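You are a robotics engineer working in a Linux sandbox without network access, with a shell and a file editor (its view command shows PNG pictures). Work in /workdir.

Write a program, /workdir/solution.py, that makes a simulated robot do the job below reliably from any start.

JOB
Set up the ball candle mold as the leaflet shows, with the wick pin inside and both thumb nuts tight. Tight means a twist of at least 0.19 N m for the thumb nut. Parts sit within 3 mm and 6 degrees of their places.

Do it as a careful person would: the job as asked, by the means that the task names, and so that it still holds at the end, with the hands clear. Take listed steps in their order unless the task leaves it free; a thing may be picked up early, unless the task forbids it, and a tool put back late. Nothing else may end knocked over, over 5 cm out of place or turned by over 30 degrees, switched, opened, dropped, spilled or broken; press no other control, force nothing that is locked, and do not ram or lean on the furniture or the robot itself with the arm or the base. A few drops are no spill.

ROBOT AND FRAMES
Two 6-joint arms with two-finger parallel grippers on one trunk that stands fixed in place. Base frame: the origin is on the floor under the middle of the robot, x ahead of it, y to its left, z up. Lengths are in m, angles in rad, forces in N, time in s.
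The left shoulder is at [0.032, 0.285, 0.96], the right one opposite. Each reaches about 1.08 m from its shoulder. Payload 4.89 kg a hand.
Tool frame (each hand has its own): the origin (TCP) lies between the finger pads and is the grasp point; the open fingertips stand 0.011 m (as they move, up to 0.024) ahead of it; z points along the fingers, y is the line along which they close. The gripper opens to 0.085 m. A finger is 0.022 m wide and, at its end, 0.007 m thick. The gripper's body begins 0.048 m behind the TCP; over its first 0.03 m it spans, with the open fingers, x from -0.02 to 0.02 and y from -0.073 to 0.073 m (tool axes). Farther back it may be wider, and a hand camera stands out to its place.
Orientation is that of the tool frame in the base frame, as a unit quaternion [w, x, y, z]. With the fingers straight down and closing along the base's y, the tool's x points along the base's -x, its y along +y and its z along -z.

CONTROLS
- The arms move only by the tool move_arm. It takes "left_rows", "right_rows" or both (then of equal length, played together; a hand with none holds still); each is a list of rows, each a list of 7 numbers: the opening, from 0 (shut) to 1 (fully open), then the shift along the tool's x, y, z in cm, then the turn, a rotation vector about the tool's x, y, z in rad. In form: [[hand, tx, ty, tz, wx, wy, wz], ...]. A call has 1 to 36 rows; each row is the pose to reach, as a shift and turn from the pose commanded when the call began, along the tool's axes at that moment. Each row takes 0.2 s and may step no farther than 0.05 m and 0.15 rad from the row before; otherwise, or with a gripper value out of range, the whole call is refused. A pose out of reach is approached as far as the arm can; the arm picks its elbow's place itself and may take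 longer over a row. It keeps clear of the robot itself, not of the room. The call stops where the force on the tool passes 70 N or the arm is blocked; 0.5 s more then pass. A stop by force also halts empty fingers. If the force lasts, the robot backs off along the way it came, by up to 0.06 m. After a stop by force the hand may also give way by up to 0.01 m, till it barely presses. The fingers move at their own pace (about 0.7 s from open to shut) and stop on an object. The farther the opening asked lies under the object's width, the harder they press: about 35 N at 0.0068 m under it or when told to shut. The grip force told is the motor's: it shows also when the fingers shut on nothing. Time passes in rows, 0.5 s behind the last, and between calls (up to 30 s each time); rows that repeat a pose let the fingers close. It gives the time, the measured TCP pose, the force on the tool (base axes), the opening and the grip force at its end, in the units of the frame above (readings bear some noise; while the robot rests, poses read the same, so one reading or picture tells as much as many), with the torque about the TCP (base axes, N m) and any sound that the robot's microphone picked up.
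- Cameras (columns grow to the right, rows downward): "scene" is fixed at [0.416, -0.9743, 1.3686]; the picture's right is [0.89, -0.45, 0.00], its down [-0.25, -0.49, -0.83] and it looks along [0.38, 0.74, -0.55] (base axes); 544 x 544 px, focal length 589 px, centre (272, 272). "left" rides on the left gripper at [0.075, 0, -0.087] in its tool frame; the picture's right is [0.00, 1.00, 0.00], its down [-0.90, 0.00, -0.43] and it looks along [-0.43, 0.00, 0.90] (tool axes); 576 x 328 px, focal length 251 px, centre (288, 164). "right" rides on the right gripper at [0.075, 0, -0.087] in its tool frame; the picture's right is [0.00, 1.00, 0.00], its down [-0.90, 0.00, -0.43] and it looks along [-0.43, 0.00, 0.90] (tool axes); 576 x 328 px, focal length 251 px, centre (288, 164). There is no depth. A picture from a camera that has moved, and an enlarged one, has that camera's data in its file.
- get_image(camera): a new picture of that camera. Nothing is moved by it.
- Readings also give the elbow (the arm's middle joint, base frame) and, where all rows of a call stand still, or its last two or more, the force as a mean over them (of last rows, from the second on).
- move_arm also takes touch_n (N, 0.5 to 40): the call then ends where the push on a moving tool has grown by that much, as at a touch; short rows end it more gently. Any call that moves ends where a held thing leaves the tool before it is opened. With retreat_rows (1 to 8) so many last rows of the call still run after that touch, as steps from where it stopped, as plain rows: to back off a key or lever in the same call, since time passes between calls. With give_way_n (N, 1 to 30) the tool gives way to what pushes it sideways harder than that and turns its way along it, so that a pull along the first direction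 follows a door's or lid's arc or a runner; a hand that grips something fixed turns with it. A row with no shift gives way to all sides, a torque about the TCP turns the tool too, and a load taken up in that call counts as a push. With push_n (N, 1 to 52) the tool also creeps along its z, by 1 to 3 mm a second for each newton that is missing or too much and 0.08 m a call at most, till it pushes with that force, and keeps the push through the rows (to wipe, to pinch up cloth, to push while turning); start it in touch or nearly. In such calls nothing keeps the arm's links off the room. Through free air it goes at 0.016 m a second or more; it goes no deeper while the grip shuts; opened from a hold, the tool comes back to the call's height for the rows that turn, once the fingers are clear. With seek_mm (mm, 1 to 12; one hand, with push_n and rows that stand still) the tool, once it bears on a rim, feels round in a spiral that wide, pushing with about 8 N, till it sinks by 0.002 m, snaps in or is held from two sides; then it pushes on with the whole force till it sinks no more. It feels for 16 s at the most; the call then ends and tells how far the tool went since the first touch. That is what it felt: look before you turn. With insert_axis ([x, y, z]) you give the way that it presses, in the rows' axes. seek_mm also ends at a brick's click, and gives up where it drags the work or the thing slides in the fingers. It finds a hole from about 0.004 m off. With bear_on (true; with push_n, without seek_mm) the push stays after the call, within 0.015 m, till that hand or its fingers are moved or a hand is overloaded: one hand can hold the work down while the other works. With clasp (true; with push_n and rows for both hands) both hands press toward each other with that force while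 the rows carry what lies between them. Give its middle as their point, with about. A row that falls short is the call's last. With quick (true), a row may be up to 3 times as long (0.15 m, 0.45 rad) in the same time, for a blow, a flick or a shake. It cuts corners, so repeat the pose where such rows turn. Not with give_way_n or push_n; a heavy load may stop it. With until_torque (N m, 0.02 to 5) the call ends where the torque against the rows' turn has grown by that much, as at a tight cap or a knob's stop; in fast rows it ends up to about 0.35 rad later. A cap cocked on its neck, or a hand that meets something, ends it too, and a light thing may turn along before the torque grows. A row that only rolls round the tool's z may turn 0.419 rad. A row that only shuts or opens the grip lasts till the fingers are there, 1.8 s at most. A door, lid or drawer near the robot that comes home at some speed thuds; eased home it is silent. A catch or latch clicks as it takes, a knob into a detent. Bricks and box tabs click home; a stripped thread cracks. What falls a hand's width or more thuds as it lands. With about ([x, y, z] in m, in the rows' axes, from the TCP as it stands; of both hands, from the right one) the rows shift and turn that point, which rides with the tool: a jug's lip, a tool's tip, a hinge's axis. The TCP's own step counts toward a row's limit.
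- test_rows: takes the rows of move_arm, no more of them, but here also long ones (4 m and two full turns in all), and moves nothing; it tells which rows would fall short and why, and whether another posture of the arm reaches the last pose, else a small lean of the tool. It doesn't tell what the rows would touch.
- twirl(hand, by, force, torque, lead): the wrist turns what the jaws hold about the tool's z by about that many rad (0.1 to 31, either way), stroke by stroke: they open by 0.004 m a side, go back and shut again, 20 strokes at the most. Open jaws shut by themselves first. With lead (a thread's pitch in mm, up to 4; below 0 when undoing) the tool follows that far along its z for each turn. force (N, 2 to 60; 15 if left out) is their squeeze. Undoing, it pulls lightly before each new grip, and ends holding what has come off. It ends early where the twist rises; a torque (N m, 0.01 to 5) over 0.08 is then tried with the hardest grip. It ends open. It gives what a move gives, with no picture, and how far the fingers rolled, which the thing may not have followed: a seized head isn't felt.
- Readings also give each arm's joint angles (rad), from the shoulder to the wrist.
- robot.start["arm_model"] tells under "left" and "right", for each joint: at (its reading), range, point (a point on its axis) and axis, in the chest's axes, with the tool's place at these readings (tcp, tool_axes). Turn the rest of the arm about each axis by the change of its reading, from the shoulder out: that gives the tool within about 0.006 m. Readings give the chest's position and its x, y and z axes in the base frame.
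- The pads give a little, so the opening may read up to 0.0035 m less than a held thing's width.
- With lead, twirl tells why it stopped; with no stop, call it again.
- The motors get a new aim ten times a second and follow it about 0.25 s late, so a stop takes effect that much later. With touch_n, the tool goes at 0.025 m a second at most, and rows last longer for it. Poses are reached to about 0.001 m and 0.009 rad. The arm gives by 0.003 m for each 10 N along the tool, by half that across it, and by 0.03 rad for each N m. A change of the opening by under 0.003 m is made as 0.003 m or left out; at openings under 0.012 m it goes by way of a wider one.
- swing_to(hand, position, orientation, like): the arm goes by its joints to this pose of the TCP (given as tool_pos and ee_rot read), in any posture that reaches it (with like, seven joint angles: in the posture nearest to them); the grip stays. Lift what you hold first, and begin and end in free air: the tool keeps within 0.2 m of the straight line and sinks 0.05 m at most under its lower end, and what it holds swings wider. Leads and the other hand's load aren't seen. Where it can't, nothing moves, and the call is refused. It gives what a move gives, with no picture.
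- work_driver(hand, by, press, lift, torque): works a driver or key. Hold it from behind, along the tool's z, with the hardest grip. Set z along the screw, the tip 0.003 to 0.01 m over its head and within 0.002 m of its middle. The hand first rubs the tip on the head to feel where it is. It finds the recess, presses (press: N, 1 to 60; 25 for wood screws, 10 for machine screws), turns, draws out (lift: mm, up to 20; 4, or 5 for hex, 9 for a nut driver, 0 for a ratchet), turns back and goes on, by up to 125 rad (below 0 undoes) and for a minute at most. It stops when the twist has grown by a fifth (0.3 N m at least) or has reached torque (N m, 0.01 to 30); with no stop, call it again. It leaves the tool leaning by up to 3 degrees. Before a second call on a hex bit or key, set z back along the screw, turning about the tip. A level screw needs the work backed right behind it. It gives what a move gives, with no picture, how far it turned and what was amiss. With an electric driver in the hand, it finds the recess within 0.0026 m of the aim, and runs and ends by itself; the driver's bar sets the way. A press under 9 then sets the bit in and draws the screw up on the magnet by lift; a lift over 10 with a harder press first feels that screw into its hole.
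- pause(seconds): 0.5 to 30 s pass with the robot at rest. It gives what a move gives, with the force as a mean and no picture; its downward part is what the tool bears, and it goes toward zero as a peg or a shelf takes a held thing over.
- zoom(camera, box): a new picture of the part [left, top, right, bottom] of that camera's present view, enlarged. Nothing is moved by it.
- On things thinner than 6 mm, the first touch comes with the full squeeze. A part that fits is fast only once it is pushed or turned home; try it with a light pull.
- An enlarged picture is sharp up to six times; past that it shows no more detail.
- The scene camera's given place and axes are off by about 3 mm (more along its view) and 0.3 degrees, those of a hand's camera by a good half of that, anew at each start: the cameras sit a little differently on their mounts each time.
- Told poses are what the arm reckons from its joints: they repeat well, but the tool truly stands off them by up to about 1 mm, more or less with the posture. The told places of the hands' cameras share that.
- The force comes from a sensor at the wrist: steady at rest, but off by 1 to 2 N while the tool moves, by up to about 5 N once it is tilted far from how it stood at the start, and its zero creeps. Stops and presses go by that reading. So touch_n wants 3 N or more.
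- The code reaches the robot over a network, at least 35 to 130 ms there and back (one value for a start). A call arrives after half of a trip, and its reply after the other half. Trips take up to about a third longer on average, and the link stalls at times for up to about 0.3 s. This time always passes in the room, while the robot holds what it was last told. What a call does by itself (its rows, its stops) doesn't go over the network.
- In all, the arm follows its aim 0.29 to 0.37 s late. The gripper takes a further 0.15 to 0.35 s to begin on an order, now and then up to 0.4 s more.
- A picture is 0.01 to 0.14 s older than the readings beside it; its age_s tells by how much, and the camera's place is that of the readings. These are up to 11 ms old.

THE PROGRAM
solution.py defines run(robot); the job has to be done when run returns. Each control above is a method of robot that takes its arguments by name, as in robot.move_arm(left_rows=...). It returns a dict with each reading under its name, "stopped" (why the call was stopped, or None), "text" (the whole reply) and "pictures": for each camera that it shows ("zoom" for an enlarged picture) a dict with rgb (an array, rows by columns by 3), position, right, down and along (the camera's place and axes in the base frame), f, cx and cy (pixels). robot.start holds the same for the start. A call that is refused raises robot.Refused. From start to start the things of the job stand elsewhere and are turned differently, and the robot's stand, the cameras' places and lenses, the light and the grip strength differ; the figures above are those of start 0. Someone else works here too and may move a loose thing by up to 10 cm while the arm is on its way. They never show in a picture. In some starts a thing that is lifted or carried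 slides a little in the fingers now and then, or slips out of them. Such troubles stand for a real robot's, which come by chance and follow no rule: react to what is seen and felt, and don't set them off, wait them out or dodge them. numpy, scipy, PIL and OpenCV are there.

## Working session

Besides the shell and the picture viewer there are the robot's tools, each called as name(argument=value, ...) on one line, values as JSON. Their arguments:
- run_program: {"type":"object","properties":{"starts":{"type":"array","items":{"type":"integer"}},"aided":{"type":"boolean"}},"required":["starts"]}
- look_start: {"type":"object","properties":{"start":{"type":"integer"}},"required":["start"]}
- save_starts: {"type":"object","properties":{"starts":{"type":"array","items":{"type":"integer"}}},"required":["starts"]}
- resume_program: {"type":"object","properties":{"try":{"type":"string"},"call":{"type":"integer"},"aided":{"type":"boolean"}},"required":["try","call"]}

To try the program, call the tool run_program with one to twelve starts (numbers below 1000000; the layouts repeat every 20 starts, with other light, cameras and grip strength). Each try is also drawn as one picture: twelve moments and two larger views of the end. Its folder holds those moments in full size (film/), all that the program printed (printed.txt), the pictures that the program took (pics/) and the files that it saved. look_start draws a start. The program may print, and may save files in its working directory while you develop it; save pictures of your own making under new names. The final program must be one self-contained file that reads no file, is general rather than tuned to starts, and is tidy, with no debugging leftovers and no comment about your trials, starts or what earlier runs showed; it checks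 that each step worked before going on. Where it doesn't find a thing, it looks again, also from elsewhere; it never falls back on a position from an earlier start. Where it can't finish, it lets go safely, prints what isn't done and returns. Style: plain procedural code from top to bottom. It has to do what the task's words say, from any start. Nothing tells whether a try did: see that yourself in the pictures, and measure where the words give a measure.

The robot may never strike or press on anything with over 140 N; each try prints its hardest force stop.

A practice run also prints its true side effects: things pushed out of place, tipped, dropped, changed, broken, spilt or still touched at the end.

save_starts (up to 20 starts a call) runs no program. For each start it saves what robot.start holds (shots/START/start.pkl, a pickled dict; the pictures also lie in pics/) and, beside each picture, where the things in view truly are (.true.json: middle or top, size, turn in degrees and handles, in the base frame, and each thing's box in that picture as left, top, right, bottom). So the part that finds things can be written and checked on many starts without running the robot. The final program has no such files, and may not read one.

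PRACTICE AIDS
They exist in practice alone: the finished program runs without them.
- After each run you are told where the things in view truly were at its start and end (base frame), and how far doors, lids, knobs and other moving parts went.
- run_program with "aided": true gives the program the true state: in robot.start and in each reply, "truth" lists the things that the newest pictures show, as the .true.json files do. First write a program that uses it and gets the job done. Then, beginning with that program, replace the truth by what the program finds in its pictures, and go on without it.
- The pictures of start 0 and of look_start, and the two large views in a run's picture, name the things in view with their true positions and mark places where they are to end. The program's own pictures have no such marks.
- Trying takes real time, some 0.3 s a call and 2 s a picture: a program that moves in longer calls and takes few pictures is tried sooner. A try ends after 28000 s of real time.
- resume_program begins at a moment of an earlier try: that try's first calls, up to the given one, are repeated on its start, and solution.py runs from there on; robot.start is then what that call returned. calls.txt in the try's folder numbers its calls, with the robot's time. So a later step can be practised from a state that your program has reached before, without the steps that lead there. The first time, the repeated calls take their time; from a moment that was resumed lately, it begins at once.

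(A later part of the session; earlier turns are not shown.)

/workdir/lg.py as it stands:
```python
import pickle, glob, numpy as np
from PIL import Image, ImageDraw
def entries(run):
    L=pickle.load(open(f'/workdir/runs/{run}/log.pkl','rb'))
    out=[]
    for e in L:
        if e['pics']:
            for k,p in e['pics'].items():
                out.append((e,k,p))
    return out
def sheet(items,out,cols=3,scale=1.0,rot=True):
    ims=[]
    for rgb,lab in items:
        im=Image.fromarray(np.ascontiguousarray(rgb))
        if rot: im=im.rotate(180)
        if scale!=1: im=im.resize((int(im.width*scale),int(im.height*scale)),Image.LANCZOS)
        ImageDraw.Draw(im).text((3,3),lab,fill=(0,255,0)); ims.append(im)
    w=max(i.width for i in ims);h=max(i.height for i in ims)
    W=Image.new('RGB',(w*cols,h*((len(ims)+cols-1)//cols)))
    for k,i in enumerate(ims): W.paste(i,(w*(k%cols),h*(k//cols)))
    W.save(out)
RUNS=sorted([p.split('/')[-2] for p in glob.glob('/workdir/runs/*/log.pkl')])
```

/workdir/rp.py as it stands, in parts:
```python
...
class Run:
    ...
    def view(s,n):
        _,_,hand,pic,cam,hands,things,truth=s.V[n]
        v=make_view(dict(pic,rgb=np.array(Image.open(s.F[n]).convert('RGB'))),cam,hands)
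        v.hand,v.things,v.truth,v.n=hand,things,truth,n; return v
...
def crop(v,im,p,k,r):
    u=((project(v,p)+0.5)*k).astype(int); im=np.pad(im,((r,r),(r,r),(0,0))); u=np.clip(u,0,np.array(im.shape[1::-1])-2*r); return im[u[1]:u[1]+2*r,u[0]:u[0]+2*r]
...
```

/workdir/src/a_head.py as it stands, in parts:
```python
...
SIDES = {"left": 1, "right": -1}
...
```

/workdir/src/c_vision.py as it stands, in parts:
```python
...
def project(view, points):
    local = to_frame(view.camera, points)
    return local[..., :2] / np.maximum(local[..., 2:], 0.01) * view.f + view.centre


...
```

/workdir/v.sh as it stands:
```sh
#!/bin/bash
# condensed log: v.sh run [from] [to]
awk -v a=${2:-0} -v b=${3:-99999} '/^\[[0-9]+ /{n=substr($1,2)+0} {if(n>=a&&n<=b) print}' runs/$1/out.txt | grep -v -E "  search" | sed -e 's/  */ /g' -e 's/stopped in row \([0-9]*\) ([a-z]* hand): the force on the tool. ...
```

run_program(starts=[21,22,23,24,25,26,27,28,29,30,31,32], aided=true)

```text
start 21: the program ran to its end; ended at 681 s after 509 calls; force stops 0; side effects: none; picture: runs/018_start21/film.png
truly, at the start (base frame, m): mold stand middle [0.813, -0.027, 0.771], turned -77.0 degrees; lower mold half middle [0.765, 0.142, 0.757], turned -89.0 degrees; wick pin middle [0.865, -0.154, 0.799], turned -89.0 degrees; red gasket middle [0.858, -0.232, 0.755], turned 1.0 degrees; domed mold half middle [0.919, 0.146, 0.761], turned -75.0 degrees; yellow pouring cup middle [0.917, -0.153, 0.762], turned -89.0 degrees; thumb nut middle [0.824, -0.154, 0.758], turned -89.0 degrees; thumb nut middle [0.782, -0.154, 0.758], turned -89.0 degrees; wick bar middle [0.628, 0.314, 0.746], turned 0.0 degrees; wick bar middle [0.628, 0.361, 0.746], turned 0.0 degrees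; wick bar middle [0.628, 0.408, 0.746], turned 0.0 degrees; leaflet middle [0.841, -0.515, 0.873], turned -90.0 degrees; wick bar middle [0.628, 0.455, 0.746], turned 0.0 degrees; parts board middle [0.857, -0.202, 0.748], turned -89.0 degrees; red wick stopper middle [0.683, 0.525, 0.746], turned -90.0 degrees; red wick stopper middle [0.733, 0.525, 0.746], turned -90.0 degrees
truly, at the end (base frame, m): mold stand middle [0.814, -0.027, 0.771], turned -77.0 degrees; lower mold half middle [0.814, -0.027, 0.771], turned -77.0 degrees; wick pin middle [0.813, -0.027, 0.811], turned -69.0 degrees; red gasket middle [0.814, -0.028, 0.79], turned -77.0 degrees; domed mold half middle [0.813, -0.027, 0.812], turned -77.0 degrees; yellow pouring cup middle [0.917, -0.153, 0.762], turned -89.0 degrees; thumb nut middle [0.822, -0.114, 0.752], turned -98.0 degrees; thumb nut middle [0.801, 0.027, 0.814], turned 40.0 degrees; wick bar middle [0.628, 0.314, 0.746], turned 0.0 degrees; wick bar middle [0.628, 0.361, 0.746], turned 0.0 degrees; parts board middle [0.857, -0.202, 0.748], turned -89.0 degrees; wick bar middle [0.628, 0.408, 0.746], turned 0.0 degrees; wick bar middle [0.628, 0.455, 0.746], turned 0.0 degrees; leaflet middle [0.841, -0.515, 0.873], turned -90.0 degrees; red wick stopper middle [0.683, 0.525, 0.746], turned -90.0 degrees; red wick stopper middle [0.733, 0.525, 0.746], turned -90.0 degrees
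59 Setback: the lower half has slipped out of the fingers
111 Setback: the wick pin has slipped out of the fingers
189 Setback: the gasket has slipped out of the fingers
256 Setback: the dome has slipped out of the fingers
322 Setback: the first nut has slipped out of the fingers
344 Setback: there is no clear way for the hand
466 Setback: the second nut has slipped out of the fingers
479 Setback: there is no way to take the second nut
485 Setback: there is no way to take the second nut
491 Setback: there is no way to take the second nut
497 Setback: there is no way to take the second nut
503 Setback: there is no way to take the second nut
509 Setback: there is no way to take the second nut
509 Not done: placing the second nut, placing the cup, tightening the first nut, tightening the second nut
real 924s

start 22: the program ran to its end; ended at 743 s after 519 calls; force stops 0; side effects: none; picture: runs/018_start22/film.png
truly, at the start (base frame, m): mold stand middle [0.852, -0.015, 0.771], turned -97.0 degrees; lower mold half middle [0.784, 0.158, 0.757], turned -86.0 degrees; wick pin middle [0.885, -0.157, 0.799], turned -90.0 degrees; red gasket middle [0.877, -0.235, 0.755], turned 0.0 degrees; domed mold half middle [0.911, 0.159, 0.761], turned -99.0 degrees; yellow pouring cup middle [0.937, -0.157, 0.762], turned -90.0 degrees; thumb nut middle [0.844, -0.157, 0.758], turned -90.0 degrees; thumb nut middle [0.802, -0.157, 0.758], turned -90.0 degrees; wick bar middle [0.628, 0.314, 0.746], turned 0.0 degrees; wick bar middle [0.628, 0.361, 0.746], turned 0.0 degrees; wick bar middle [0.628, 0.408, 0.746], turned 0.0 degrees; wick bar middle [0.628, 0.455, 0.746], turned 0.0 degrees; red wick stopper middle [0.683, 0.525, 0.746], turned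 -90.0 degrees; red wick stopper middle [0.733, 0.525, 0.746], turned -90.0 degrees; leaflet middle [0.845, -0.516, 0.873], turned -89.0 degrees
truly, at the end (base frame, m): mold stand middle [0.837, -0.019, 0.771], turned -93.0 degrees; lower mold half middle [0.836, -0.02, 0.771], turned -93.0 degrees; wick pin middle [0.836, -0.02, 0.811], turned -77.0 degrees; red gasket middle [0.837, -0.019, 0.79], turned 87.0 degrees; domed mold half middle [0.837, -0.019, 0.812], turned -93.0 degrees; yellow pouring cup middle [0.836, -0.02, 0.843], turned -96.0 degrees; thumb nut middle [0.834, -0.074, 0.814], turned 149.0 degrees; thumb nut middle [0.84, 0.036, 0.814], turned -167.0 degrees; wick bar middle [0.628, 0.314, 0.746], turned 0.0 degrees; wick bar middle [0.628, 0.361, 0.746], turned 0.0 degrees; wick bar middle [0.628, 0.408, 0.746], turned 0.0 degrees; parts board middle [0.877, -0.205, 0.748], turned -90.0 degrees; wick bar middle [0.628, 0.455, 0.746], turned 0.0 degrees; leaflet middle [0.845, -0.516, 0.873], turned -89.0 degrees; red wick stopper middle [0.683, 0.525, 0.746], turned -90.0 degrees; red wick stopper middle [0.733, 0.525, 0.746], turned -90.0 degrees
108 Setback: the wick pin has slipped out of the fingers
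159 Setback: the gasket has slipped out of the fingers
246 Setback: the dome has slipped out of the fingers
315 Setback: the first nut has slipped out of the fingers
433 Setback: the second nut has slipped out of the fingers
519 The mold is set up.
real 912s

start 23: the program ran to its end; ended at 1152 s after 389 calls; force stops 0; side effects: none; picture: runs/018_start23/film.png
truly, at the start (base frame, m): mold stand middle [0.817, -0.045, 0.771], turned -92.0 degrees; lower mold half middle [0.787, 0.134, 0.757], turned -102.0 degrees; wick pin middle [0.821, -0.173, 0.799], turned -89.0 degrees; red gasket middle [0.814, -0.252, 0.755], turned 1.0 degrees; domed mold half middle [0.939, 0.137, 0.761], turned -90.0 degrees; yellow pouring cup middle [0.873, -0.173, 0.762], turned -89.0 degrees; thumb nut middle [0.78, -0.174, 0.758], turned -89.0 degrees; thumb nut middle [0.738, -0.175, 0.758], turned -89.0 degrees; wick bar middle [0.628, 0.314, 0.746], turned 0.0 degrees; wick bar middle [0.628, 0.361, 0.746], turned 0.0 degrees; leaflet middle [0.877, -0.528, 0.873], turned -90.0 degrees; wick bar middle [0.628, 0.408, 0.746], turned 0.0 degrees; parts board middle [0.814, -0.222, 0.748], turned -89.0 degrees; wick bar middle [0.628, 0.455, 0.746], turned 0.0 degrees; red wick stopper middle [0.683, 0.525, 0.746], turned -90.0 degrees; red wick stopper middle [0.733, 0.525, 0.746], turned -90.0 degrees
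truly, at the end (base frame, m): mold stand middle [0.817, -0.045, 0.771], turned -92.0 degrees; lower mold half middle [0.768, 0.025, 0.774], turned -101.0 degrees; wick pin middle [0.821, -0.173, 0.799], turned -89.0 degrees; red gasket middle [0.814, -0.252, 0.755], turned 1.0 degrees; domed mold half middle [0.939, 0.137, 0.761], turned -90.0 degrees; yellow pouring cup middle [0.873, -0.173, 0.762], turned -89.0 degrees; thumb nut middle [0.78, -0.174, 0.758], turned -89.0 degrees; thumb nut middle [0.738, -0.175, 0.758], turned -89.0 degrees; wick bar middle [0.628, 0.314, 0.746], turned 0.0 degrees; parts board middle [0.814, -0.222, 0.748], turned -89.0 degrees; wick bar middle [0.628, 0.361, 0.746], turned 0.0 degrees; wick bar middle [0.628, 0.408, 0.746], turned 0.0 degrees; wick bar middle [0.628, 0.455, 0.746], turned 0.0 degrees; leaflet middle [0.877, -0.528, 0.873], turned -90.0 degrees; red wick stopper middle [0.683, 0.525, 0.746], turned -90.0 degrees; red wick stopper middle [0.733, 0.525, 0.746], turned -90.0 degrees
60 Setback: the lower half has slipped out of the fingers
119 Setback: the lower half is nowhere to be seen
173 Setback: the lower half is nowhere to be seen
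227 Setback: the lower half is nowhere to be seen
281 Setback: the lower half is nowhere to be seen
335 Setback: the lower half is nowhere to be seen
389 Setback: the lower half is nowhere to be seen
389 Not done: placing the lower half, placing the wick pin, placing the gasket, placing the dome, placing the first nut, placing the second nut, placing the cup, tightening the first nut, tightening the second nut
real 2015s

start 24: the program ran to its end; ended at 408 s after 306 calls; force stops 0; side effects: none; picture: runs/018_start24/film.png
truly, at the start (base frame, m): mold stand middle [0.874, -0.036, 0.771], turned -74.0 degrees; lower mold half middle [0.784, 0.161, 0.757], turned -84.0 degrees; red gasket middle [0.852, -0.243, 0.755], turned 0.0 degrees; domed mold half middle [0.889, 0.15, 0.761], turned -89.0 degrees; yellow pouring cup middle [0.912, -0.165, 0.762], turned -90.0 degrees; thumb nut middle [0.819, -0.165, 0.758], turned -90.0 degrees; thumb nut middle [0.777, -0.165, 0.758], turned -90.0 degrees; wick bar middle [0.628, 0.314, 0.746], turned 0.0 degrees; wick bar middle [0.628, 0.361, 0.746], turned 0.0 degrees; leaflet middle [0.852, -0.525, 0.873], turned -85.0 degrees; wick bar middle [0.628, 0.408, 0.746], turned 0.0 degrees; parts board middle [0.852, -0.213, 0.748], turned -90.0 degrees; wick bar middle [0.628, 0.455, 0.746], turned 0.0 degrees
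truly, at the end (base frame, m): mold stand middle [0.863, -0.033, 0.771], turned -70.0 degrees; lower mold half middle [0.862, -0.032, 0.771], turned -70.0 degrees; wick pin middle [0.862, -0.032, 0.811], turned -55.0 degrees; red gasket middle [0.847, -0.118, 0.753], turned 5.0 degrees; domed mold half middle [0.889, 0.15, 0.761], turned -89.0 degrees; yellow pouring cup middle [0.912, -0.165, 0.762], turned -91.0 degrees; thumb nut middle [0.765, -0.049, 0.753], turned -99.0 degrees; thumb nut middle [0.777, -0.165, 0.758], turned -90.0 degrees; wick bar middle [0.628, 0.314, 0.746], turned 0.0 degrees; wick bar middle [0.628, 0.361, 0.746], turned 0.0 degrees; parts board middle [0.852, -0.213, 0.748], turned -90.0 degrees; wick bar middle [0.628, 0.408, 0.746], turned 0.0 degrees; wick bar middle [0.628, 0.455, 0.746], turned 0.0 degrees; leaflet middle [0.852, -0.525, 0.873], turned -85.0 degrees; red wick stopper middle [0.683, 0.525, 0.746], turned -90.0 degrees; red wick stopper middle [0.733, 0.525, 0.746], turned -90.0 degrees
147 Setback: the gasket has slipped out of the fingers
171 Setback: the fingers have not got hold of the gasket
187 Setback: the fingers have met something on the way to the gasket
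210 Setback: the fingers have not got hold of the gasket
233 Setback: the second nut has slipped out of the fingers
276 Setback: there is no clear way for the hand
282 Setback: there is no clear way for the hand
288 Setback: there is no clear way for the hand
294 Setback: there is no clear way for the hand
300 Setback: there is no clear way for the hand
306 Setback: there is no clear way for the hand
306 Not done: placing the gasket, placing the dome, placing the first nut, placing the second nut, placing the cup, tightening the first nut, tightening the second nut
real 606s

start 25: the program ran to its end; ended at 421 s after 285 calls; force stops 0; side effects: none; picture: runs/018_start25/film.png
truly, at the start (base frame, m): mold stand middle [0.826, -0.028, 0.771], turned -89.0 degrees; lower mold half middle [0.786, 0.157, 0.757], turned -84.0 degrees; wick pin middle [0.852, -0.153, 0.799], turned -86.0 degrees; red gasket middle [0.849, -0.231, 0.755], turned 4.0 degrees; domed mold half middle [0.937, 0.113, 0.761], turned -92.0 degrees; yellow pouring cup middle [0.904, -0.15, 0.762], turned -86.0 degrees; thumb nut middle [0.811, -0.156, 0.758], turned -86.0 degrees; thumb nut middle [0.769, -0.158, 0.758], turned -86.0 degrees; wick bar middle [0.628, 0.314, 0.746], turned 0.0 degrees; wick bar middle [0.628, 0.361, 0.746], turned 0.0 degrees; wick bar middle [0.628, 0.408, 0.746], turned 0.0 degrees; wick bar middle [0.628, 0.455, 0.746], turned 0.0 degrees; leaflet middle [0.851, -0.523, 0.873], turned -84.0 degrees; parts board middle [0.847, -0.202, 0.748], turned -86.0 degrees; red wick stopper middle [0.683, 0.525, 0.746], turned -90.0 degrees; red wick stopper middle [0.733, 0.525, 0.746], turned -90.0 degrees
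truly, at the end (base frame, m): mold stand middle [0.826, -0.028, 0.771], turned -89.0 degrees; lower mold half middle [0.827, -0.028, 0.771], turned -88.0 degrees; wick pin middle [0.912, -0.076, 0.751], turned -90.0 degrees; red gasket middle [0.849, -0.231, 0.755], turned 4.0 degrees; domed mold half middle [0.817, 0.104, 0.768], turned -120.0 degrees; yellow pouring cup middle [0.904, -0.15, 0.762], turned -86.0 degrees; thumb nut middle [0.811, -0.156, 0.758], turned -86.0 degrees; thumb nut middle [0.769, -0.158, 0.758], turned -86.0 degrees; wick bar middle [0.628, 0.314, 0.746], turned 0.0 degrees; wick bar middle [0.628, 0.361, 0.746], turned 0.0 degrees; parts board middle [0.847, -0.202, 0.748], turned -86.0 degrees; wick bar middle [0.628, 0.408, 0.746], turned 0.0 degrees; wick bar middle [0.628, 0.455, 0.746], turned 0.0 degrees; leaflet middle [0.851, -0.523, 0.873], turned -84.0 degrees; red wick stopper middle [0.683, 0.525, 0.746], turned -90.0 degrees; red wick stopper middle [0.733, 0.525, 0.746], turned -90.0 degrees
59 Setback: the lower half has slipped out of the fingers
110 Setback: the wick pin has slipped out of the fingers
144 Setback: the dome has slipped out of the fingers
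179 Setback: the fingers have not got hold of the wick pin
199 Setback: the fingers have not got hold of the wick pin
219 Setback: the fingers have not got hold of the wick pin
238 Setback: the fingers have not got hold of the wick pin
257 Setback: the fingers have not got hold of the wick pin
265 Setback: there is no way to take the wick pin
269 Setback: there is no way to take the wick pin
273 Setback: there is no way to take the wick pin
277 Setback: there is no way to take the wick pin
281 Setback: there is no way to take the wick pin
285 Setback: there is no way to take the wick pin
285 Not done: placing the wick pin, placing the gasket, placing the dome, placing the first nut, placing the second nut, placing the cup, tightening the first nut, tightening the second nut
real 691s

start 26: the program ran to its end; ended at 300 s after 207 calls; force stops 0; side effects: none; picture: runs/018_start26/film.png
truly, at the start (base frame, m): mold stand middle [0.806, -0.04, 0.771], turned -87.0 degrees; lower mold half middle [0.783, 0.125, 0.757], turned -100.0 degrees; wick pin middle [0.835, -0.159, 0.799], turned -90.0 degrees; red gasket middle [0.827, -0.237, 0.755], turned 0.0 degrees; domed mold half middle [0.912, 0.148, 0.761], turned -87.0 degrees; yellow pouring cup middle [0.887, -0.16, 0.762], turned -90.0 degrees; thumb nut middle [0.794, -0.159, 0.758], turned -90.0 degrees; thumb nut middle [0.752, -0.159, 0.758], turned -90.0 degrees; wick bar middle [0.628, 0.314, 0.746], turned 0.0 degrees; wick bar middle [0.628, 0.361, 0.746], turned 0.0 degrees; leaflet middle [0.846, -0.522, 0.873], turned -94.0 degrees; wick bar middle [0.628, 0.408, 0.746], turned 0.0 degrees; parts board middle [0.827, -0.208, 0.748], turned -90.0 degrees; wick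 bar middle [0.628, 0.455, 0.746], turned 0.0 degrees
truly, at the end (base frame, m): mold stand middle [0.805, -0.04, 0.771], turned -87.0 degrees; lower mold half middle [0.805, -0.039, 0.771], turned -87.0 degrees; wick pin middle [0.83, -0.092, 0.776], turned -11.0 degrees; red gasket middle [0.827, -0.237, 0.755], turned 0.0 degrees; domed mold half middle [0.912, 0.148, 0.761], turned -87.0 degrees; yellow pouring cup middle [0.887, -0.16, 0.762], turned -90.0 degrees; thumb nut middle [0.794, -0.159, 0.758], turned -90.0 degrees; thumb nut middle [0.752, -0.159, 0.758], turned -90.0 degrees; wick bar middle [0.628, 0.314, 0.746], turned 0.0 degrees; wick bar middle [0.628, 0.361, 0.746], turned 0.0 degrees; parts board middle [0.827, -0.208, 0.748], turned -90.0 degrees; wick bar middle [0.628, 0.408, 0.746], turned 0.0 degrees; wick bar middle [0.628, 0.455, 0.746], turned 0.0 degrees; leaflet middle [0.846, -0.522, 0.873], turned -94.0 degrees; red wick stopper middle [0.683, 0.525, 0.746], turned -90.0 degrees; red wick stopper middle [0.733, 0.525, 0.746], turned -90.0 degrees
61 Setback: the lower half has slipped out of the fingers
77 Setback: the lower half is not where it was
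136 Setback: the wick pin has slipped out of the fingers
180 Setback: the fingers have met something on the way to the wick pin
187 Setback: there is no way to take the wick pin
191 Setback: there is no way to take the wick pin
195 Setback: there is no way to take the wick pin
199 Setback: there is no way to take the wick pin
203 Setback: there is no way to take the wick pin
207 Setback: there is no way to take the wick pin
207 Not done: placing the wick pin, placing the gasket, placing the dome, placing the first nut, placing the second nut, placing the cup, tightening the first nut, tightening the second nut
real 553s

start 27: the program ran to its end; ended at 689 s after 476 calls; force stops 0; side effects: none; picture: runs/018_start27/film.png
truly, at the start (base frame, m): mold stand middle [0.89, -0.031, 0.771], turned -118.0 degrees; lower mold half middle [0.777, 0.163, 0.757], turned -93.0 degrees; wick pin middle [0.86, -0.165, 0.799], turned -90.0 degrees; red gasket middle [0.852, -0.243, 0.755], turned 0.0 degrees; domed mold half middle [0.909, 0.151, 0.761], turned -108.0 degrees; yellow pouring cup middle [0.912, -0.165, 0.762], turned -90.0 degrees; thumb nut middle [0.819, -0.165, 0.758], turned -90.0 degrees; thumb nut middle [0.777, -0.165, 0.758], turned -90.0 degrees; leaflet middle [0.862, -0.519, 0.873], turned -92.0 degrees; wick bar middle [0.628, 0.314, 0.746], turned 0.0 degrees; wick bar middle [0.628, 0.361, 0.746], turned 0.0 degrees; parts board middle [0.852, -0.213, 0.748], turned -90.0 degrees; wick bar middle [0.628, 0.408, 0.746], turned 0.0 degrees; wick bar middle [0.628, 0.455, 0.746], turned 0.0 degrees; red wick stopper middle [0.683, 0.525, 0.746], turned -90.0 degrees
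truly, at the end (base frame, m): mold stand middle [0.839, -0.037, 0.771], turned -96.0 degrees; lower mold half middle [0.838, -0.036, 0.771], turned -96.0 degrees; wick pin middle [0.838, -0.037, 0.811], turned -105.0 degrees; red gasket middle [0.84, -0.037, 0.79], turned -96.0 degrees; domed mold half middle [0.838, -0.037, 0.812], turned -96.0 degrees; yellow pouring cup middle [0.838, -0.036, 0.843], turned -84.0 degrees; thumb nut middle [0.833, -0.091, 0.814], turned 165.0 degrees; thumb nut middle [0.845, 0.018, 0.814], turned 178.0 degrees; wick bar middle [0.628, 0.314, 0.746], turned 0.0 degrees; wick bar middle [0.628, 0.361, 0.746], turned 0.0 degrees; parts board middle [0.852, -0.214, 0.748], turned -90.0 degrees; wick bar middle [0.628, 0.408, 0.746], turned 0.0 degrees; wick bar middle [0.628, 0.455, 0.746], turned 0.0 degrees; leaflet middle [0.862, -0.519, 0.873], turned -92.0 degrees; red wick stopper middle [0.683, 0.525, 0.746], turned -90.0 degrees; red wick stopper middle [0.733, 0.525, 0.746], turned -90.0 degrees
135 Setback: the wick pin has slipped out of the fingers
185 Setback: the gasket has slipped out of the fingers
247 Setback: the dome has slipped out of the fingers
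263 Setback: the dome is not where it was
368 Setback: the second nut has slipped out of the fingers
428 Setback: the cup has slipped out of the fingers
476 The mold is set up.
real 870s

start 28: the program ran to its end; ended at 654 s after 447 calls; force stops 0; side effects: none; picture: runs/018_start28/film.png
truly, at the start (base frame, m): mold stand middle [0.849, -0.015, 0.771], turned -83.0 degrees; lower mold half middle [0.763, 0.16, 0.757], turned -91.0 degrees; wick pin middle [0.844, -0.14, 0.799], turned -89.0 degrees; red gasket middle [0.837, -0.218, 0.755], turned 1.0 degrees; domed mold half middle [0.913, 0.158, 0.761], turned -90.0 degrees; yellow pouring cup middle [0.896, -0.14, 0.762], turned -89.0 degrees; thumb nut middle [0.803, -0.14, 0.758], turned -89.0 degrees; thumb nut middle [0.761, -0.141, 0.758], turned -89.0 degrees; wick bar middle [0.628, 0.314, 0.746], turned 0.0 degrees; wick bar middle [0.628, 0.361, 0.746], turned 0.0 degrees; leaflet middle [0.838, -0.526, 0.873], turned -90.0 degrees; wick bar middle [0.628, 0.408, 0.746], turned 0.0 degrees; wick bar middle [0.628, 0.455, 0.746], turned 0.0 degrees; parts board middle [0.837, -0.189, 0.748], turned -89.0 degrees; red wick stopper middle [0.683, 0.525, 0.746], turned -90.0 degrees
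truly, at the end (base frame, m): mold stand middle [0.838, -0.012, 0.771], turned -84.0 degrees; lower mold half middle [0.838, -0.011, 0.771], turned -84.0 degrees; wick pin middle [0.839, -0.011, 0.811], turned 129.0 degrees; red gasket middle [0.838, -0.013, 0.79], turned 95.0 degrees; domed mold half middle [0.838, -0.013, 0.812], turned -84.0 degrees; yellow pouring cup middle [0.839, -0.013, 0.843], turned -69.0 degrees; thumb nut middle [0.844, -0.067, 0.814], turned 163.0 degrees; thumb nut middle [0.833, 0.042, 0.814], turned 164.0 degrees; wick bar middle [0.628, 0.314, 0.746], turned 0.0 degrees; wick bar middle [0.628, 0.361, 0.746], turned 0.0 degrees; parts board middle [0.837, -0.188, 0.748], turned -89.0 degrees; wick bar middle [0.628, 0.408, 0.746], turned 0.0 degrees; wick bar middle [0.628, 0.455, 0.746], turned 0.0 degrees; leaflet middle [0.838, -0.526, 0.873], turned -90.0 degrees; red wick stopper middle [0.683, 0.525, 0.746], turned -90.0 degrees; red wick stopper middle [0.733, 0.525, 0.746], turned -90.0 degrees
60 Setback: the lower half has slipped out of the fingers
137 Setback: the wick pin has slipped out of the fingers
168 Setback: the wick pin is not where it was
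215 Setback: the gasket has slipped out of the fingers
309 Setback: the first nut has slipped out of the fingers
402 Setback: the cup has slipped out of the fingers
447 The mold is set up.
real 910s

start 29: the program ran to its end; ended at 486 s after 311 calls; force stops 0; side effects: none; picture: runs/018_start29/film.png
truly, at the start (base frame, m): mold stand middle [0.843, -0.016, 0.771], turned -88.0 degrees; lower mold half middle [0.77, 0.145, 0.757], turned -81.0 degrees; wick pin middle [0.838, -0.148, 0.799], turned -88.0 degrees; red gasket middle [0.833, -0.226, 0.755], turned 2.0 degrees; domed mold half middle [0.933, 0.161, 0.761], turned -92.0 degrees; yellow pouring cup middle [0.89, -0.146, 0.762], turned -88.0 degrees; thumb nut middle [0.797, -0.149, 0.758], turned -88.0 degrees; thumb nut middle [0.755, -0.151, 0.758], turned -88.0 degrees; wick bar middle [0.628, 0.314, 0.746], turned 0.0 degrees; wick bar middle [0.628, 0.361, 0.746], turned 0.0 degrees; wick bar middle [0.628, 0.408, 0.746], turned 0.0 degrees; wick bar middle [0.628, 0.455, 0.746], turned 0.0 degrees; parts board middle [0.832, -0.197, 0.748], turned -88.0 degrees
truly, at the end (base frame, m): mold stand middle [0.843, -0.016, 0.771], turned -88.0 degrees; lower mold half middle [0.842, -0.016, 0.771], turned -88.0 degrees; wick pin middle [0.812, 0.001, 0.797], turned -136.0 degrees; red gasket middle [0.842, -0.016, 0.79], turned 92.0 degrees; domed mold half middle [0.952, 0.016, 0.761], turned -88.0 degrees; yellow pouring cup middle [0.766, 0.115, 0.757], turned -29.0 degrees; thumb nut middle [0.797, -0.149, 0.758], turned -88.0 degrees; thumb nut middle [0.755, -0.151, 0.758], turned -88.0 degrees; wick bar middle [0.628, 0.314, 0.746], turned 0.0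 degrees; wick bar middle [0.628, 0.361, 0.746], turned 0.0 degrees; parts board middle [0.832, -0.196, 0.748], turned -88.0 degrees; wick bar middle [0.628, 0.408, 0.746], turned 0.0 degrees; wick bar middle [0.628, 0.455, 0.746], turned 0.0 degrees; leaflet middle [0.837, -0.52, 0.873], turned -87.0 degrees; red wick stopper middle [0.683, 0.525, 0.746], turned -90.0 degrees; red wick stopper middle [0.733, 0.525, 0.746], turned -90.0 degrees
138 Setback: the gasket has slipped out of the fingers
244 Setback: the dome has slipped out of the fingers
279 Setback: the wick pin is not where it was
285 Setback: there is no way to take the wick pin
289 Setback: there is no way to take the wick pin
295 Setback: there is no way to take the wick pin
299 Setback: there is no way to take the wick pin
305 Setback: there is no way to take the wick pin
311 Setback: there is no way to take the wick pin
311 Not done: placing the wick pin, placing the dome, placing the first nut, placing the second nut, placing the cup, tightening the first nut, tightening the second nut
real 848s

start 30: the program ran to its end; ended at 824 s after 607 calls; force stops 0; side effects: none; picture: runs/018_start30/film.png
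truly, at the start (base frame, m): mold stand middle [0.892, -0.032, 0.771], turned -96.0 degrees; lower mold half middle [0.76, 0.163, 0.757], turned -92.0 degrees; wick pin middle [0.847, -0.155, 0.799], turned -89.0 degrees; red gasket middle [0.84, -0.234, 0.755], turned 1.0 degrees; domed mold half middle [0.913, 0.152, 0.761], turned -91.0 degrees; yellow pouring cup middle [0.899, -0.154, 0.762], turned -89.0 degrees; thumb nut middle [0.806, -0.156, 0.758], turned -89.0 degrees; thumb nut middle [0.764, -0.157, 0.758], turned -89.0 degrees; wick bar middle [0.628, 0.314, 0.746], turned 0.0 degrees; wick bar middle [0.628, 0.361, 0.746], turned 0.0 degrees; wick bar middle [0.628, 0.408, 0.746], turned 0.0 degrees; wick bar middle [0.628, 0.455, 0.746], turned 0.0 degrees; leaflet middle [0.843, -0.526, 0.873], turned -83.0 degrees; parts board middle [0.84, -0.204, 0.748], turned -89.0 degrees; red wick stopper middle [0.683, 0.525, 0.746], turned -90.0 degrees; red wick stopper middle [0.733, 0.525, 0.746], turned -90.0 degrees
truly, at the end (base frame, m): mold stand middle [0.85, -0.031, 0.771], turned -83.0 degrees; lower mold half middle [0.849, -0.031, 0.771], turned -82.0 degrees; wick pin middle [0.849, -0.031, 0.811], turned -48.0 degrees; red gasket middle [0.849, -0.032, 0.79], turned -82.0 degrees; domed mold half middle [0.85, -0.031, 0.812], turned -82.0 degrees; yellow pouring cup middle [0.849, -0.031, 0.843], turned -79.0 degrees; thumb nut middle [0.857, -0.085, 0.814], turned 68.0 degrees; thumb nut middle [0.842, 0.024, 0.814], turned -122.0 degrees; wick bar middle [0.628, 0.314, 0.746], turned 0.0 degrees; wick bar middle [0.628, 0.361, 0.746], turned 0.0 degrees; parts board middle [0.84, -0.205, 0.748], turned -89.0 degrees; wick bar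 middle [0.628, 0.408, 0.746], turned 0.0 degrees; wick bar middle [0.628, 0.455, 0.746], turned 0.0 degrees; leaflet middle [0.843, -0.526, 0.873], turned -83.0 degrees; red wick stopper middle [0.683, 0.525, 0.746], turned -90.0 degrees; red wick stopper middle [0.733, 0.525, 0.746], turned -90.0 degrees
60 Setback: the lower half has slipped out of the fingers
93 Setback: the lower half has slipped out of the fingers
163 Setback: the wick pin has slipped out of the fingers
216 Setback: the gasket has slipped out of the fingers
272 Setback: the dome has slipped out of the fingers
336 Setback: the first nut has slipped out of the fingers
391 Setback: the second nut has slipped out of the fingers
422 Setback: the cup has slipped out of the fingers
607 The mold is set up.
real 995s

start 31: the program ran to its end; ended at 563 s after 383 calls; force stops 0; side effects: none; picture: runs/018_start31/film.png
truly, at the start (base frame, m): mold stand middle [0.89, -0.037, 0.771], turned -121.0 degrees; lower mold half middle [0.767, 0.144, 0.757], turned -93.0 degrees; wick pin middle [0.884, -0.175, 0.799], turned -87.0 degrees; red gasket middle [0.88, -0.253, 0.755], turned 3.0 degrees; domed mold half middle [0.922, 0.142, 0.761], turned -86.0 degrees; yellow pouring cup middle [0.936, -0.172, 0.762], turned -87.0 degrees; thumb nut middle [0.843, -0.177, 0.758], turned -87.0 degrees; thumb nut middle [0.801, -0.179, 0.758], turned -87.0 degrees; wick bar middle [0.628, 0.314, 0.746], turned 0.0 degrees; wick bar middle [0.628, 0.361, 0.746], turned 0.0 degrees; wick bar middle [0.628, 0.408, 0.746], turned 0.0 degrees; wick bar middle [0.628, 0.455, 0.746], turned 0.0 degrees
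truly, at the end (base frame, m): mold stand middle [0.833, -0.037, 0.771], turned -108.0 degrees; lower mold half middle [0.832, -0.037, 0.771], turned -108.0 degrees; wick pin middle [0.831, -0.037, 0.811], turned -104.0 degrees; red gasket middle [0.832, -0.036, 0.79], turned 72.0 degrees; domed mold half middle [0.833, -0.037, 0.812], turned -108.0 degrees; yellow pouring cup middle [0.936, -0.172, 0.762], turned -87.0 degrees; thumb nut middle [0.846, -0.094, 0.767], turned -83.0 degrees; thumb nut middle [0.801, -0.178, 0.758], turned -87.0 degrees; wick bar middle [0.628, 0.314, 0.746], turned 0.0 degrees; wick bar middle [0.628, 0.361, 0.746], turned 0.0 degrees; wick bar middle [0.628, 0.408, 0.746], turned 0.0 degrees; parts board middle [0.878, -0.224, 0.748], turned -87.0 degrees; wick bar middle [0.628, 0.455, 0.746], turned 0.0 degrees; leaflet middle [0.846, -0.534, 0.873], turned -91.0 degrees; red wick stopper middle [0.683, 0.525, 0.746], turned -90.0 degrees
63 Setback: the lower half has slipped out of the fingers
177 Setback: the wick pin has slipped out of the fingers
248 Setback: the gasket has slipped out of the fingers
345 Setback: the first nut has slipped out of the fingers
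363 Setback: there is no way to take the first nut
367 Setback: there is no way to take the first nut
371 Setback: there is no way to take the first nut
375 Setback: there is no way to take the first nut
379 Setback: there is no way to take the first nut
383 Setback: there is no way to take the first nut
383 Not done: placing the first nut, placing the second nut, placing the cup, tightening the first nut, tightening the second nut
real 773s

start 32: the program ran to its end; ended at 1038 s after 710 calls; force stops 0; side effects: none; picture: runs/018_start32/film.png
truly, at the start (base frame, m): mold stand middle [0.814, -0.02, 0.771], turned -89.0 degrees; lower mold half middle [0.761, 0.156, 0.757], turned -89.0 degrees; wick pin middle [0.837, -0.151, 0.799], turned -97.0 degrees; red gasket middle [0.819, -0.228, 0.755], turned -7.0 degrees; domed mold half middle [0.924, 0.156, 0.761], turned -98.0 degrees; yellow pouring cup middle [0.888, -0.158, 0.762], turned -97.0 degrees; thumb nut middle [0.796, -0.146, 0.758], turned -97.0 degrees; thumb nut middle [0.754, -0.141, 0.758], turned -97.0 degrees; parts board middle [0.822, -0.199, 0.748], turned -97.0 degrees; wick bar middle [0.628, 0.314, 0.746], turned 0.0 degrees; wick bar middle [0.628, 0.361, 0.746], turned 0.0 degrees; leaflet middle [0.853, -0.532, 0.873], turned -86.0 degrees; wick bar middle [0.628, 0.408, 0.746], turned 0.0 degrees; wick bar middle [0.628, 0.455, 0.746], turned 0.0 degrees
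truly, at the end (base frame, m): mold stand middle [0.814, -0.02, 0.771], turned -89.0 degrees; lower mold half middle [0.813, -0.02, 0.771], turned -89.0 degrees; wick pin middle [0.814, -0.021, 0.811], turned -85.0 degrees; red gasket middle [0.813, -0.02, 0.79], turned -90.0 degrees; domed mold half middle [0.813, -0.02, 0.812], turned -89.0 degrees; yellow pouring cup middle [0.814, -0.02, 0.843], turned -112.0 degrees; thumb nut middle [0.815, -0.074, 0.814], turned 161.0 degrees; thumb nut middle [0.813, 0.035, 0.814], turned 173.0 degrees; wick bar middle [0.628, 0.314, 0.746], turned 0.0 degrees; wick bar middle [0.628, 0.361, 0.746], turned 0.0 degrees; parts board middle [0.822, -0.198, 0.748], turned -97.0 degrees; wick bar middle [0.628, 0.408, 0.746], turned 0.0 degrees; wick bar middle [0.628, 0.455, 0.746], turned 0.0 degrees; leaflet middle [0.853, -0.532, 0.873], turned -86.0 degrees; red wick stopper middle [0.683, 0.525, 0.746], turned -90.0 degrees; red wick stopper middle [0.733, 0.525, 0.746], turned -90.0 degrees
130 Setback: the gasket has slipped out of the fingers
201 Setback: the dome has slipped out of the fingers
488 Setback: the second nut has slipped out of the fingers
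511 Setback: the second nut has slipped out of the fingers
604 Setback: the cup keeps shifting in the hand
606 Setback: there is no clear way for the hand
630 Setback: the cup has moved
646 Setback: the cup has moved
665 Setback: the cup has moved
710 The mold is set up.
real 1472s
```

```bash
cd /workdir && cat > endv.py <<'EOF'
from rp import *
# last home views of runs, cropped round a point: endv.py run:x,y,z ...
ims=[]
for a in sys.argv[1:]:
    run,p=a.split(':')[:2]; R=Run(run); p=np.array([float(x) for x in p.split(',')]); upto=int(a.split(':')[2]) if a.count(':')>1 else 1e9
    for hand in SIDES:
        best=None
        for n in [n for n in sorted(R.V) if R.V[n][2]==hand and n<=upto][-4:]:
            v=R.view(n); u=project(v,p)
            if (u>20).all() and (u<v.size-20).all() and (best is None or v.f>best.f): best=v
        if best is None: continue
        k=300/(0.13*best.f/np.linalg.norm(best.camera[:3,3]-p)); im=cv2.resize(np.uint8(best.rgb),None,fx=k,fy=k,interpolation=cv2.INTER_CUBIC)
        ims.append((crop(best,im,p,k,150),run[4:]+hand+str(best.n)))
sheet(ims,'/workdir/pics/a.png',4)
EOF
python endv.py 018_start21:0.822,-0.114,0.752 018_start23:0.768,0.025,0.774:75 018_start24:0.847,-0.118,0.753:160 018_start25:0.912,-0.076,0.751 018_start26:0.83,-0.092,0.776 018_start29:0.812,0.001,0.797 018_start31:0.846,-0.094,0.767 018_start24:0.765,-0.049,0.753 && echo ok
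```

```text
ok
```

View /workdir/pics/a.png

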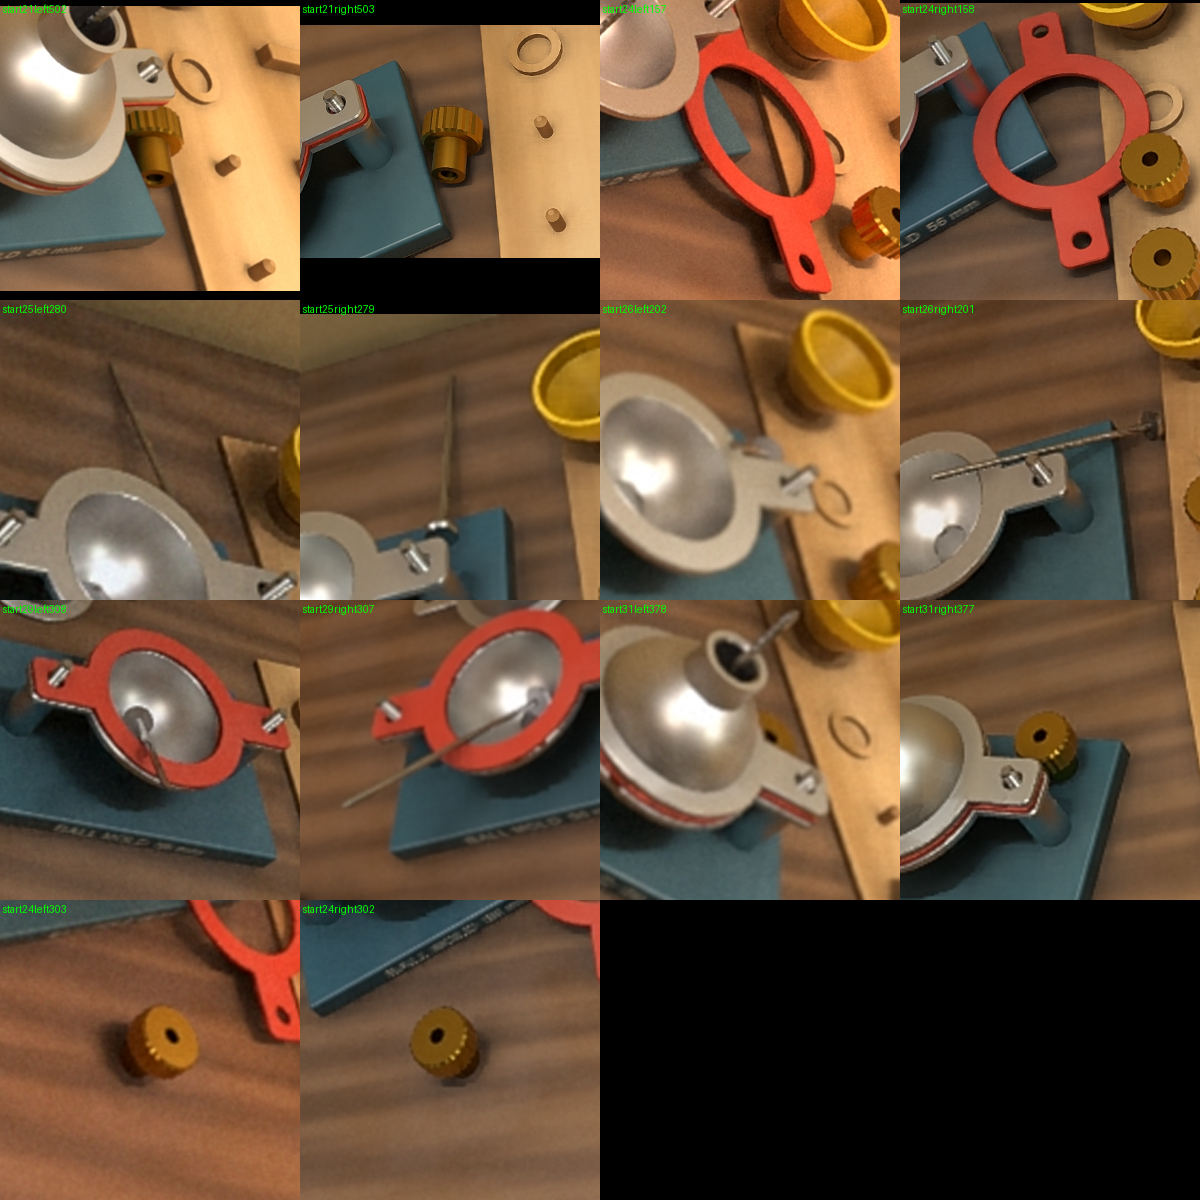

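```bash
cd /workdir && ./v.sh 018_start24 140 283 | cut -c1-200
```

```text
[142 209] refine gasket 0.66 (852 -243 754.3 y0 t0) err [-0.1 0.3 0.8] y0 T0
[143 211] TOOK gasket 0.0199
[145 213] INJECT at [0.8875, -0.1431, 0.8867]
[147 222] PRINT Setback: the gasket has slipped out of the fingers
[160 229] SURVEY lw 7s B66 G61** C64 F67 N58 D65 S63 L55 W54*
[160 229] PLAN gasket None 0s
[160 229] PLAN gasket right 3.56 [-25.7 21.5 1.5] tool (827 -107 777.1 y-124 t174) end (740 63 768.3 y-49 t180) 0s
[164 243] refine gasket 0.61 (856 -123 752.3 y6 t6) err [ 0.2 -0.6 0.8] y0 T6
[168 249] move_arm right F [0.2, -0.1, 1.4] M [0.02, 0.04, 0.04] w 0.0248 touch 6
[170 249] refine gasket 0.56 (856 -124 752.2 y6 t6) err [ 0. -0.8 0.6] y0 T6
[171 251] PRINT Setback: the fingers have not got hold of the gasket
[180 259] SURVEY lw 3s B71 G68 (852 -121 752.5 y6 t6) C64 F67 N60 D65 S63 L54 W55*
[180 259] PLAN gasket None 1s
[180 259] PLAN gasket right 3.27 [-25.7 21.5 1.5] tool (822 -107 774.9 y-124 t167) end (736 98 766.6 y-64 t173) 0s
[184 270] refine gasket 0.60 (852 -121 752.3 y6 t6) err [-0. -0.3 0.7] y0 T6
[187 274] move_arm right F [0.3, -0.3, 1.4] M [0.03, 0.07, 0.05] w 0.0248 touch 4
[187 274] PRINT Setback: the fingers have met something on the way to the gasket
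[195 281] SURVEY lw 3s B71 G68 (852 -121 752.6 y6 t6) C63 F66 N57 D65 S64 L55 W57*
[195 281] PLAN gasket None 0s
[195 281] PLAN gasket right 3.15 [-25.7 21.5 1.5] tool (822 -107 774.9 y-124 t167) end (751 83 766.6 y-64 t173) 0s
[199 291] refine gasket 0.60 (852 -121 752.3 y6 t6) err [-0.1 -0.2 0.8] y0 T6
[207 300] move_arm right F [0.3, -0.7, 1.0] M [0.11, 0.06, 0.06] w 0.0244 touch 5
[209 300] refine gasket 0.57 (852 -121 752.2 y6 t6) err [ 0.1 -0.4 0.6] y0 T6
[210 302] PRINT Setback: the fingers have not got hold of the gasket
[219 310] SURVEY lw 3s B70 G69 (846 -118 752.1 y5 t7) C64 F67 N57 D65 S62 L54 W55*
[219 310] PLAN second nut right 0.90 [ 0. 0. 21.] tool (819 -165 785.0 y-158 t180) end (765 -50 779.4 y157 t180) 0s
[223 320] refine second nut 0.65 (819 -165 745.8 y-7 t0) err [-0. -0.1 0.8] y-0 T0
[229 326] refine second nut 0.59 (819 -165 745.2 y-6 t0) err [-0.1 -0.1 0.2] y0 T0
[230 328] TOOK second nut 0.0235
[231 328] INJECT at [0.8185, -0.164, 0.8089]
[233 332] PRINT Setback: the second nut has slipped out of the fingers
[246 340] SURVEY lw 4s B70 G67 (846 -118 752.1 y5 t7) C64 F67 N66** D65 S62 L55 W55*
[246 340] PLAN second nut right 0.92 [ 0. 0. 21.] tool (819 -165 785.1 y-151 t180) end (765 -50 779.4 y-166 t180) 0s
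[250 351] refine second nut 0.65 (819 -165 745.7 y1 t0) err [ 0. -0.7 0.7] y0 T0
[256 357] refine second nut 0.63 (819 -164 745.4 y1 t0) err [ 0.2 -0.5 0.4] y0 T0
[257 358] TOOK second nut 0.0244
[265 370] held 0.66/0.66(1) (765 -50 760.3 y-15 t0) mv [-0.6 0. 0.2] 0 err [-0.4 0.2 0.3] y0 T0
[267 375] move_arm right F [-0.3, -0.9, 1.6] M [0.09, -0.03, 0.01] w 0.0244 touch 17
[268 377] RELEASED
[276 383] SURVEY lw 3s B70 G69 (847 -118 752.0 y5 t7) C65 F66 N70 D65 S62 L55 W55*
[276 383] PLAN gasket left 3.90 [-10.4 31.9 1.5] tool (820 -95 773.9 y-163 t130) end (880 -2 813.5 y128 t136) 1s
[276 383] PRINT Setback: there is no clear way for the hand
[282 383] SURVEY lw 3s B71 G69 (847 -118 752.1 y5 t7) C65 F68 N72 D65 S62 L55 W55*
[282 383] PLAN gasket left 3.88 [-10.4 31.9 1.5] tool (820 -95 774.0 y-163 t130) end (880 -2 813.5 y128 t136) 0s
[282 383] PRINT Setback: there is no clear way for the hand
```

```bash
cd /workdir && ./v.sh 018_start25 105 200 | cut -c1-220; echo; ./v.sh 018_start26 134 188 | cut -c1-220;  echo; ./v.sh 018_start29 240 286 | cut -c1-220
```

```text
[105 155] refine wick pin 0.67 (851 -153 745.0 y-0 t0) err [-0.5 -0.1 0. ] y0 T0
[106 157] TOOK wick pin 0.0027
[108 160] INJECT at [0.8365, -0.0788, 0.8871]
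[110 167] PRINT Setback: the wick pin has slipped out of the fingers
[130 173] SURVEY l 33s B77 G69 C69 F70 N61 D65 W42******* !(985 101 748.9 y8 t49) err [ 34.5 192. 33.1] y-0 T101 S70 L53
[130 173] PLAN dome left 2.39 [ 0. 0. 38.] tool (931 116 796.2 y147 t156) end (762 106 795.9 y117 t156) 0s
[134 214] refine dome 0.64 (937 112 740.1 y88 t0) err [ 0. -0.8 0.1] y-0 T0
[139 219] refine dome 0.62 (937 112 740.4 y88 t0) err [-0.3 -0.8 0.4] y-0 T0
[140 221] TOOK dome 0.0219
[142 226] INJECT at [0.8132, 0.1089, 0.8898]
[144 234] PRINT Setback: the dome has slipped out of the fingers
[168 240] SURVEY l 36s B77 G68 C69 F70 N63 D65** (817 101 747.4 y60 t7) W46******* !(741 248 740.0 y-1 t90) err [-116.5 324.3 -10.9] y0 T101 S66 L53
[168 240] PLAN wick pin None 0s
[168 240] PLAN wick pin None 0s
[168 240] PLAN wick pin None 0s
[168 240] PLAN wick pin None 0s
[168 240] PLAN wick pin left 7.76 [ 0. 0. 65.] tool (803 248 764.3 y180 t165) end (760 142 773.7 y30 t162) 0s
[172 284] refine wick pin 0.42 (743 248 739.8 y0 t90) err [-114.6 324.3 -10.9] y-0 T101
[172 284] refine wick pin 0.42 (745 248 739.8 y1 t90) err [-113.4 324.3 -10.9] y-0 T101
[176 290] move_arm left F [0.2, 0.3, 0.8] M [-0.05, 0.01, -0.04] w 0.0248 touch 5
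[178 290] refine wick pin 0.41 (744 248 739.9 y-179 t90) err [-113.9 324.4 -11.1] y-0 T101
[179 291] PRINT Setback: the fingers have not got hold of the wick pin
[187 300] SURVEY l 3s B77 G68 C68 F70 N62 D64 (817 101 747.5 y60 t7) W52 !(747 248 739.5 y0 t90) err [-111.5 324.2 -11.1] y0 T101 S67 L53
[187 300] PLAN wick pin None 0s
[187 300] PLAN wick pin None 0s
[187 300] PLAN wick pin None 0s
[187 300] PLAN wick pin None 0s
[187 300] PLAN wick pin left 7.47 [ 0. 0. 65.] tool (808 248 764.1 y180 t164) end (760 142 773.7 y30 t162) 0s
[191 310] refine wick pin 0.42 (748 248 739.9 y-3 t90) err [-110.3 324.5 -11. ] y0 T101
[191 310] refine wick pin 0.41 (748 248 739.9 y-5 t90) err [-110.2 324.5 -11. ] y-0 T101
[196 316] move_arm left F [-0.5, 0.5, 0.3] M [-0.07, -0.03, -0.05] w 0.0248 touch 5
[198 316] refine wick pin 0.41 (748 248 739.8 y-2 t90) err [-109.9 324.4 -11.1] y-0 T101
[199 318] PRINT Setback: the fingers have not got hold of the wick pin

[136 202] move_arm right F [0.1, 0.5, 0.6] M [-0.08, 0.03, -0.01] w 0.0 stopped in row 8 (right hand): the held thing left the tool; the commanded 
[136 202] PRINT Setback: the wick pin has slipped out of the fingers
[159 209] SURVEY l 32s B74 G66 C64 F65 N59 D62 wick pin:LOST(0.09 0.05 0.24 0.25 0.23 0.11 0.14 0.18 0.14) S67 L55
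[167 252] refine wick pin 0.02 (702 40 741.1 y0 t3) err [-125.6 130.9 19. ] y-0 T55
[169 252] refine wick pin 0.53 (769 247 742.1 y-88 t90) err [ -6.9 338.5 -33.6] y0 T55
[170 262] PLAN wick pin None 0s
[170 262] PLAN wick pin None 0s
[170 262] PLAN wick pin None 0s
[170 262] PLAN wick pin None 0s
[170 262] PLAN wick pin left 6.86 [ 0. 0. 40.] tool (805 249 766.2 y-178 t163) end (798 107 772.4 y32 t161) 0s
[174 268] refine wick pin 0.37 (771 247 741.8 y-92 t90) err [ -5.1 339.7 -34.5] y-0 T55
[174 268] refine wick pin 0.37 (768 249 740.5 y-90 t90) err [ -7.9 341.1 -35.5] y-0 T55
[180 276] move_arm left F [0.4, 0.4, -0.2] M [-0.02, 0.02, 0.01] w 0.0248 touch 5
[180 276] PRINT Setback: the fingers have met something on the way to the wick pin
[187 283] SURVEY l 3s B74 G66 C63 F66 N60 D62 W61 !(773 248 740.9 y-87 t90) err [ -2.6 339.8 -34.8] y0 T55 S66 L55
[187 283] PLAN wick pin None 0s
[187 283] PLAN wick pin None 0s
[187 283] PLAN wick pin None 0s
[187 283] PLAN wick pin None 0s
[187 283] PLAN wick pin None 0s
[187 283] PRINT Setback: there is no way to take the wick pin

[240 393] TOOK dome 0.0223
[242 396] INJECT at [0.8484, 0.0067, 0.9306]
[244 407] PRINT Setback: the dome has slipped out of the fingers
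[275 414] SURVEY lg 36s B78 C77 F69 N62 D63** S68 W38********** !(925 -268 752.1 y2 t91) err [ 111.9 -215.5 -45.9] y-0 T52 G64
[275 414] PLAN wick pin None 0s
[275 414] PLAN wick pin right 7.34 [ 0. 0. 40.] tool (922 -220 773.1 y-92 t143) end (738 -68 788.0 y-123 t126) 0s
[279 460] refine wick pin 0.37 (927 -267 748.9 y2 t90) err [ 113.3 -214.4 -48.2] y0 T52
[279 460] refine wick pin 0.46 (931 -269 739.7 y3 t89) err [ 116.7 -216.3 -56.7] y-0 T52
[279 460] PRINT Setback: the wick pin is not where it was
[285 467] SURVEY lg 3s B78 C76 F68 N62 D61 W69 !(932 -269 739.6 y3 t89) err [ 117.1 -215.8 -56.1] y0 T52 S68 G64
[285 467] PLAN wick pin None 0s
[285 467] PLAN wick pin None 0s
[285 467] PLAN wick pin None 0s
[285 467] PLAN wick pin None 0s
[285 467] PLAN wick pin None 0s
[285 467] PRINT Setback: there is no way to take the wick pin
```

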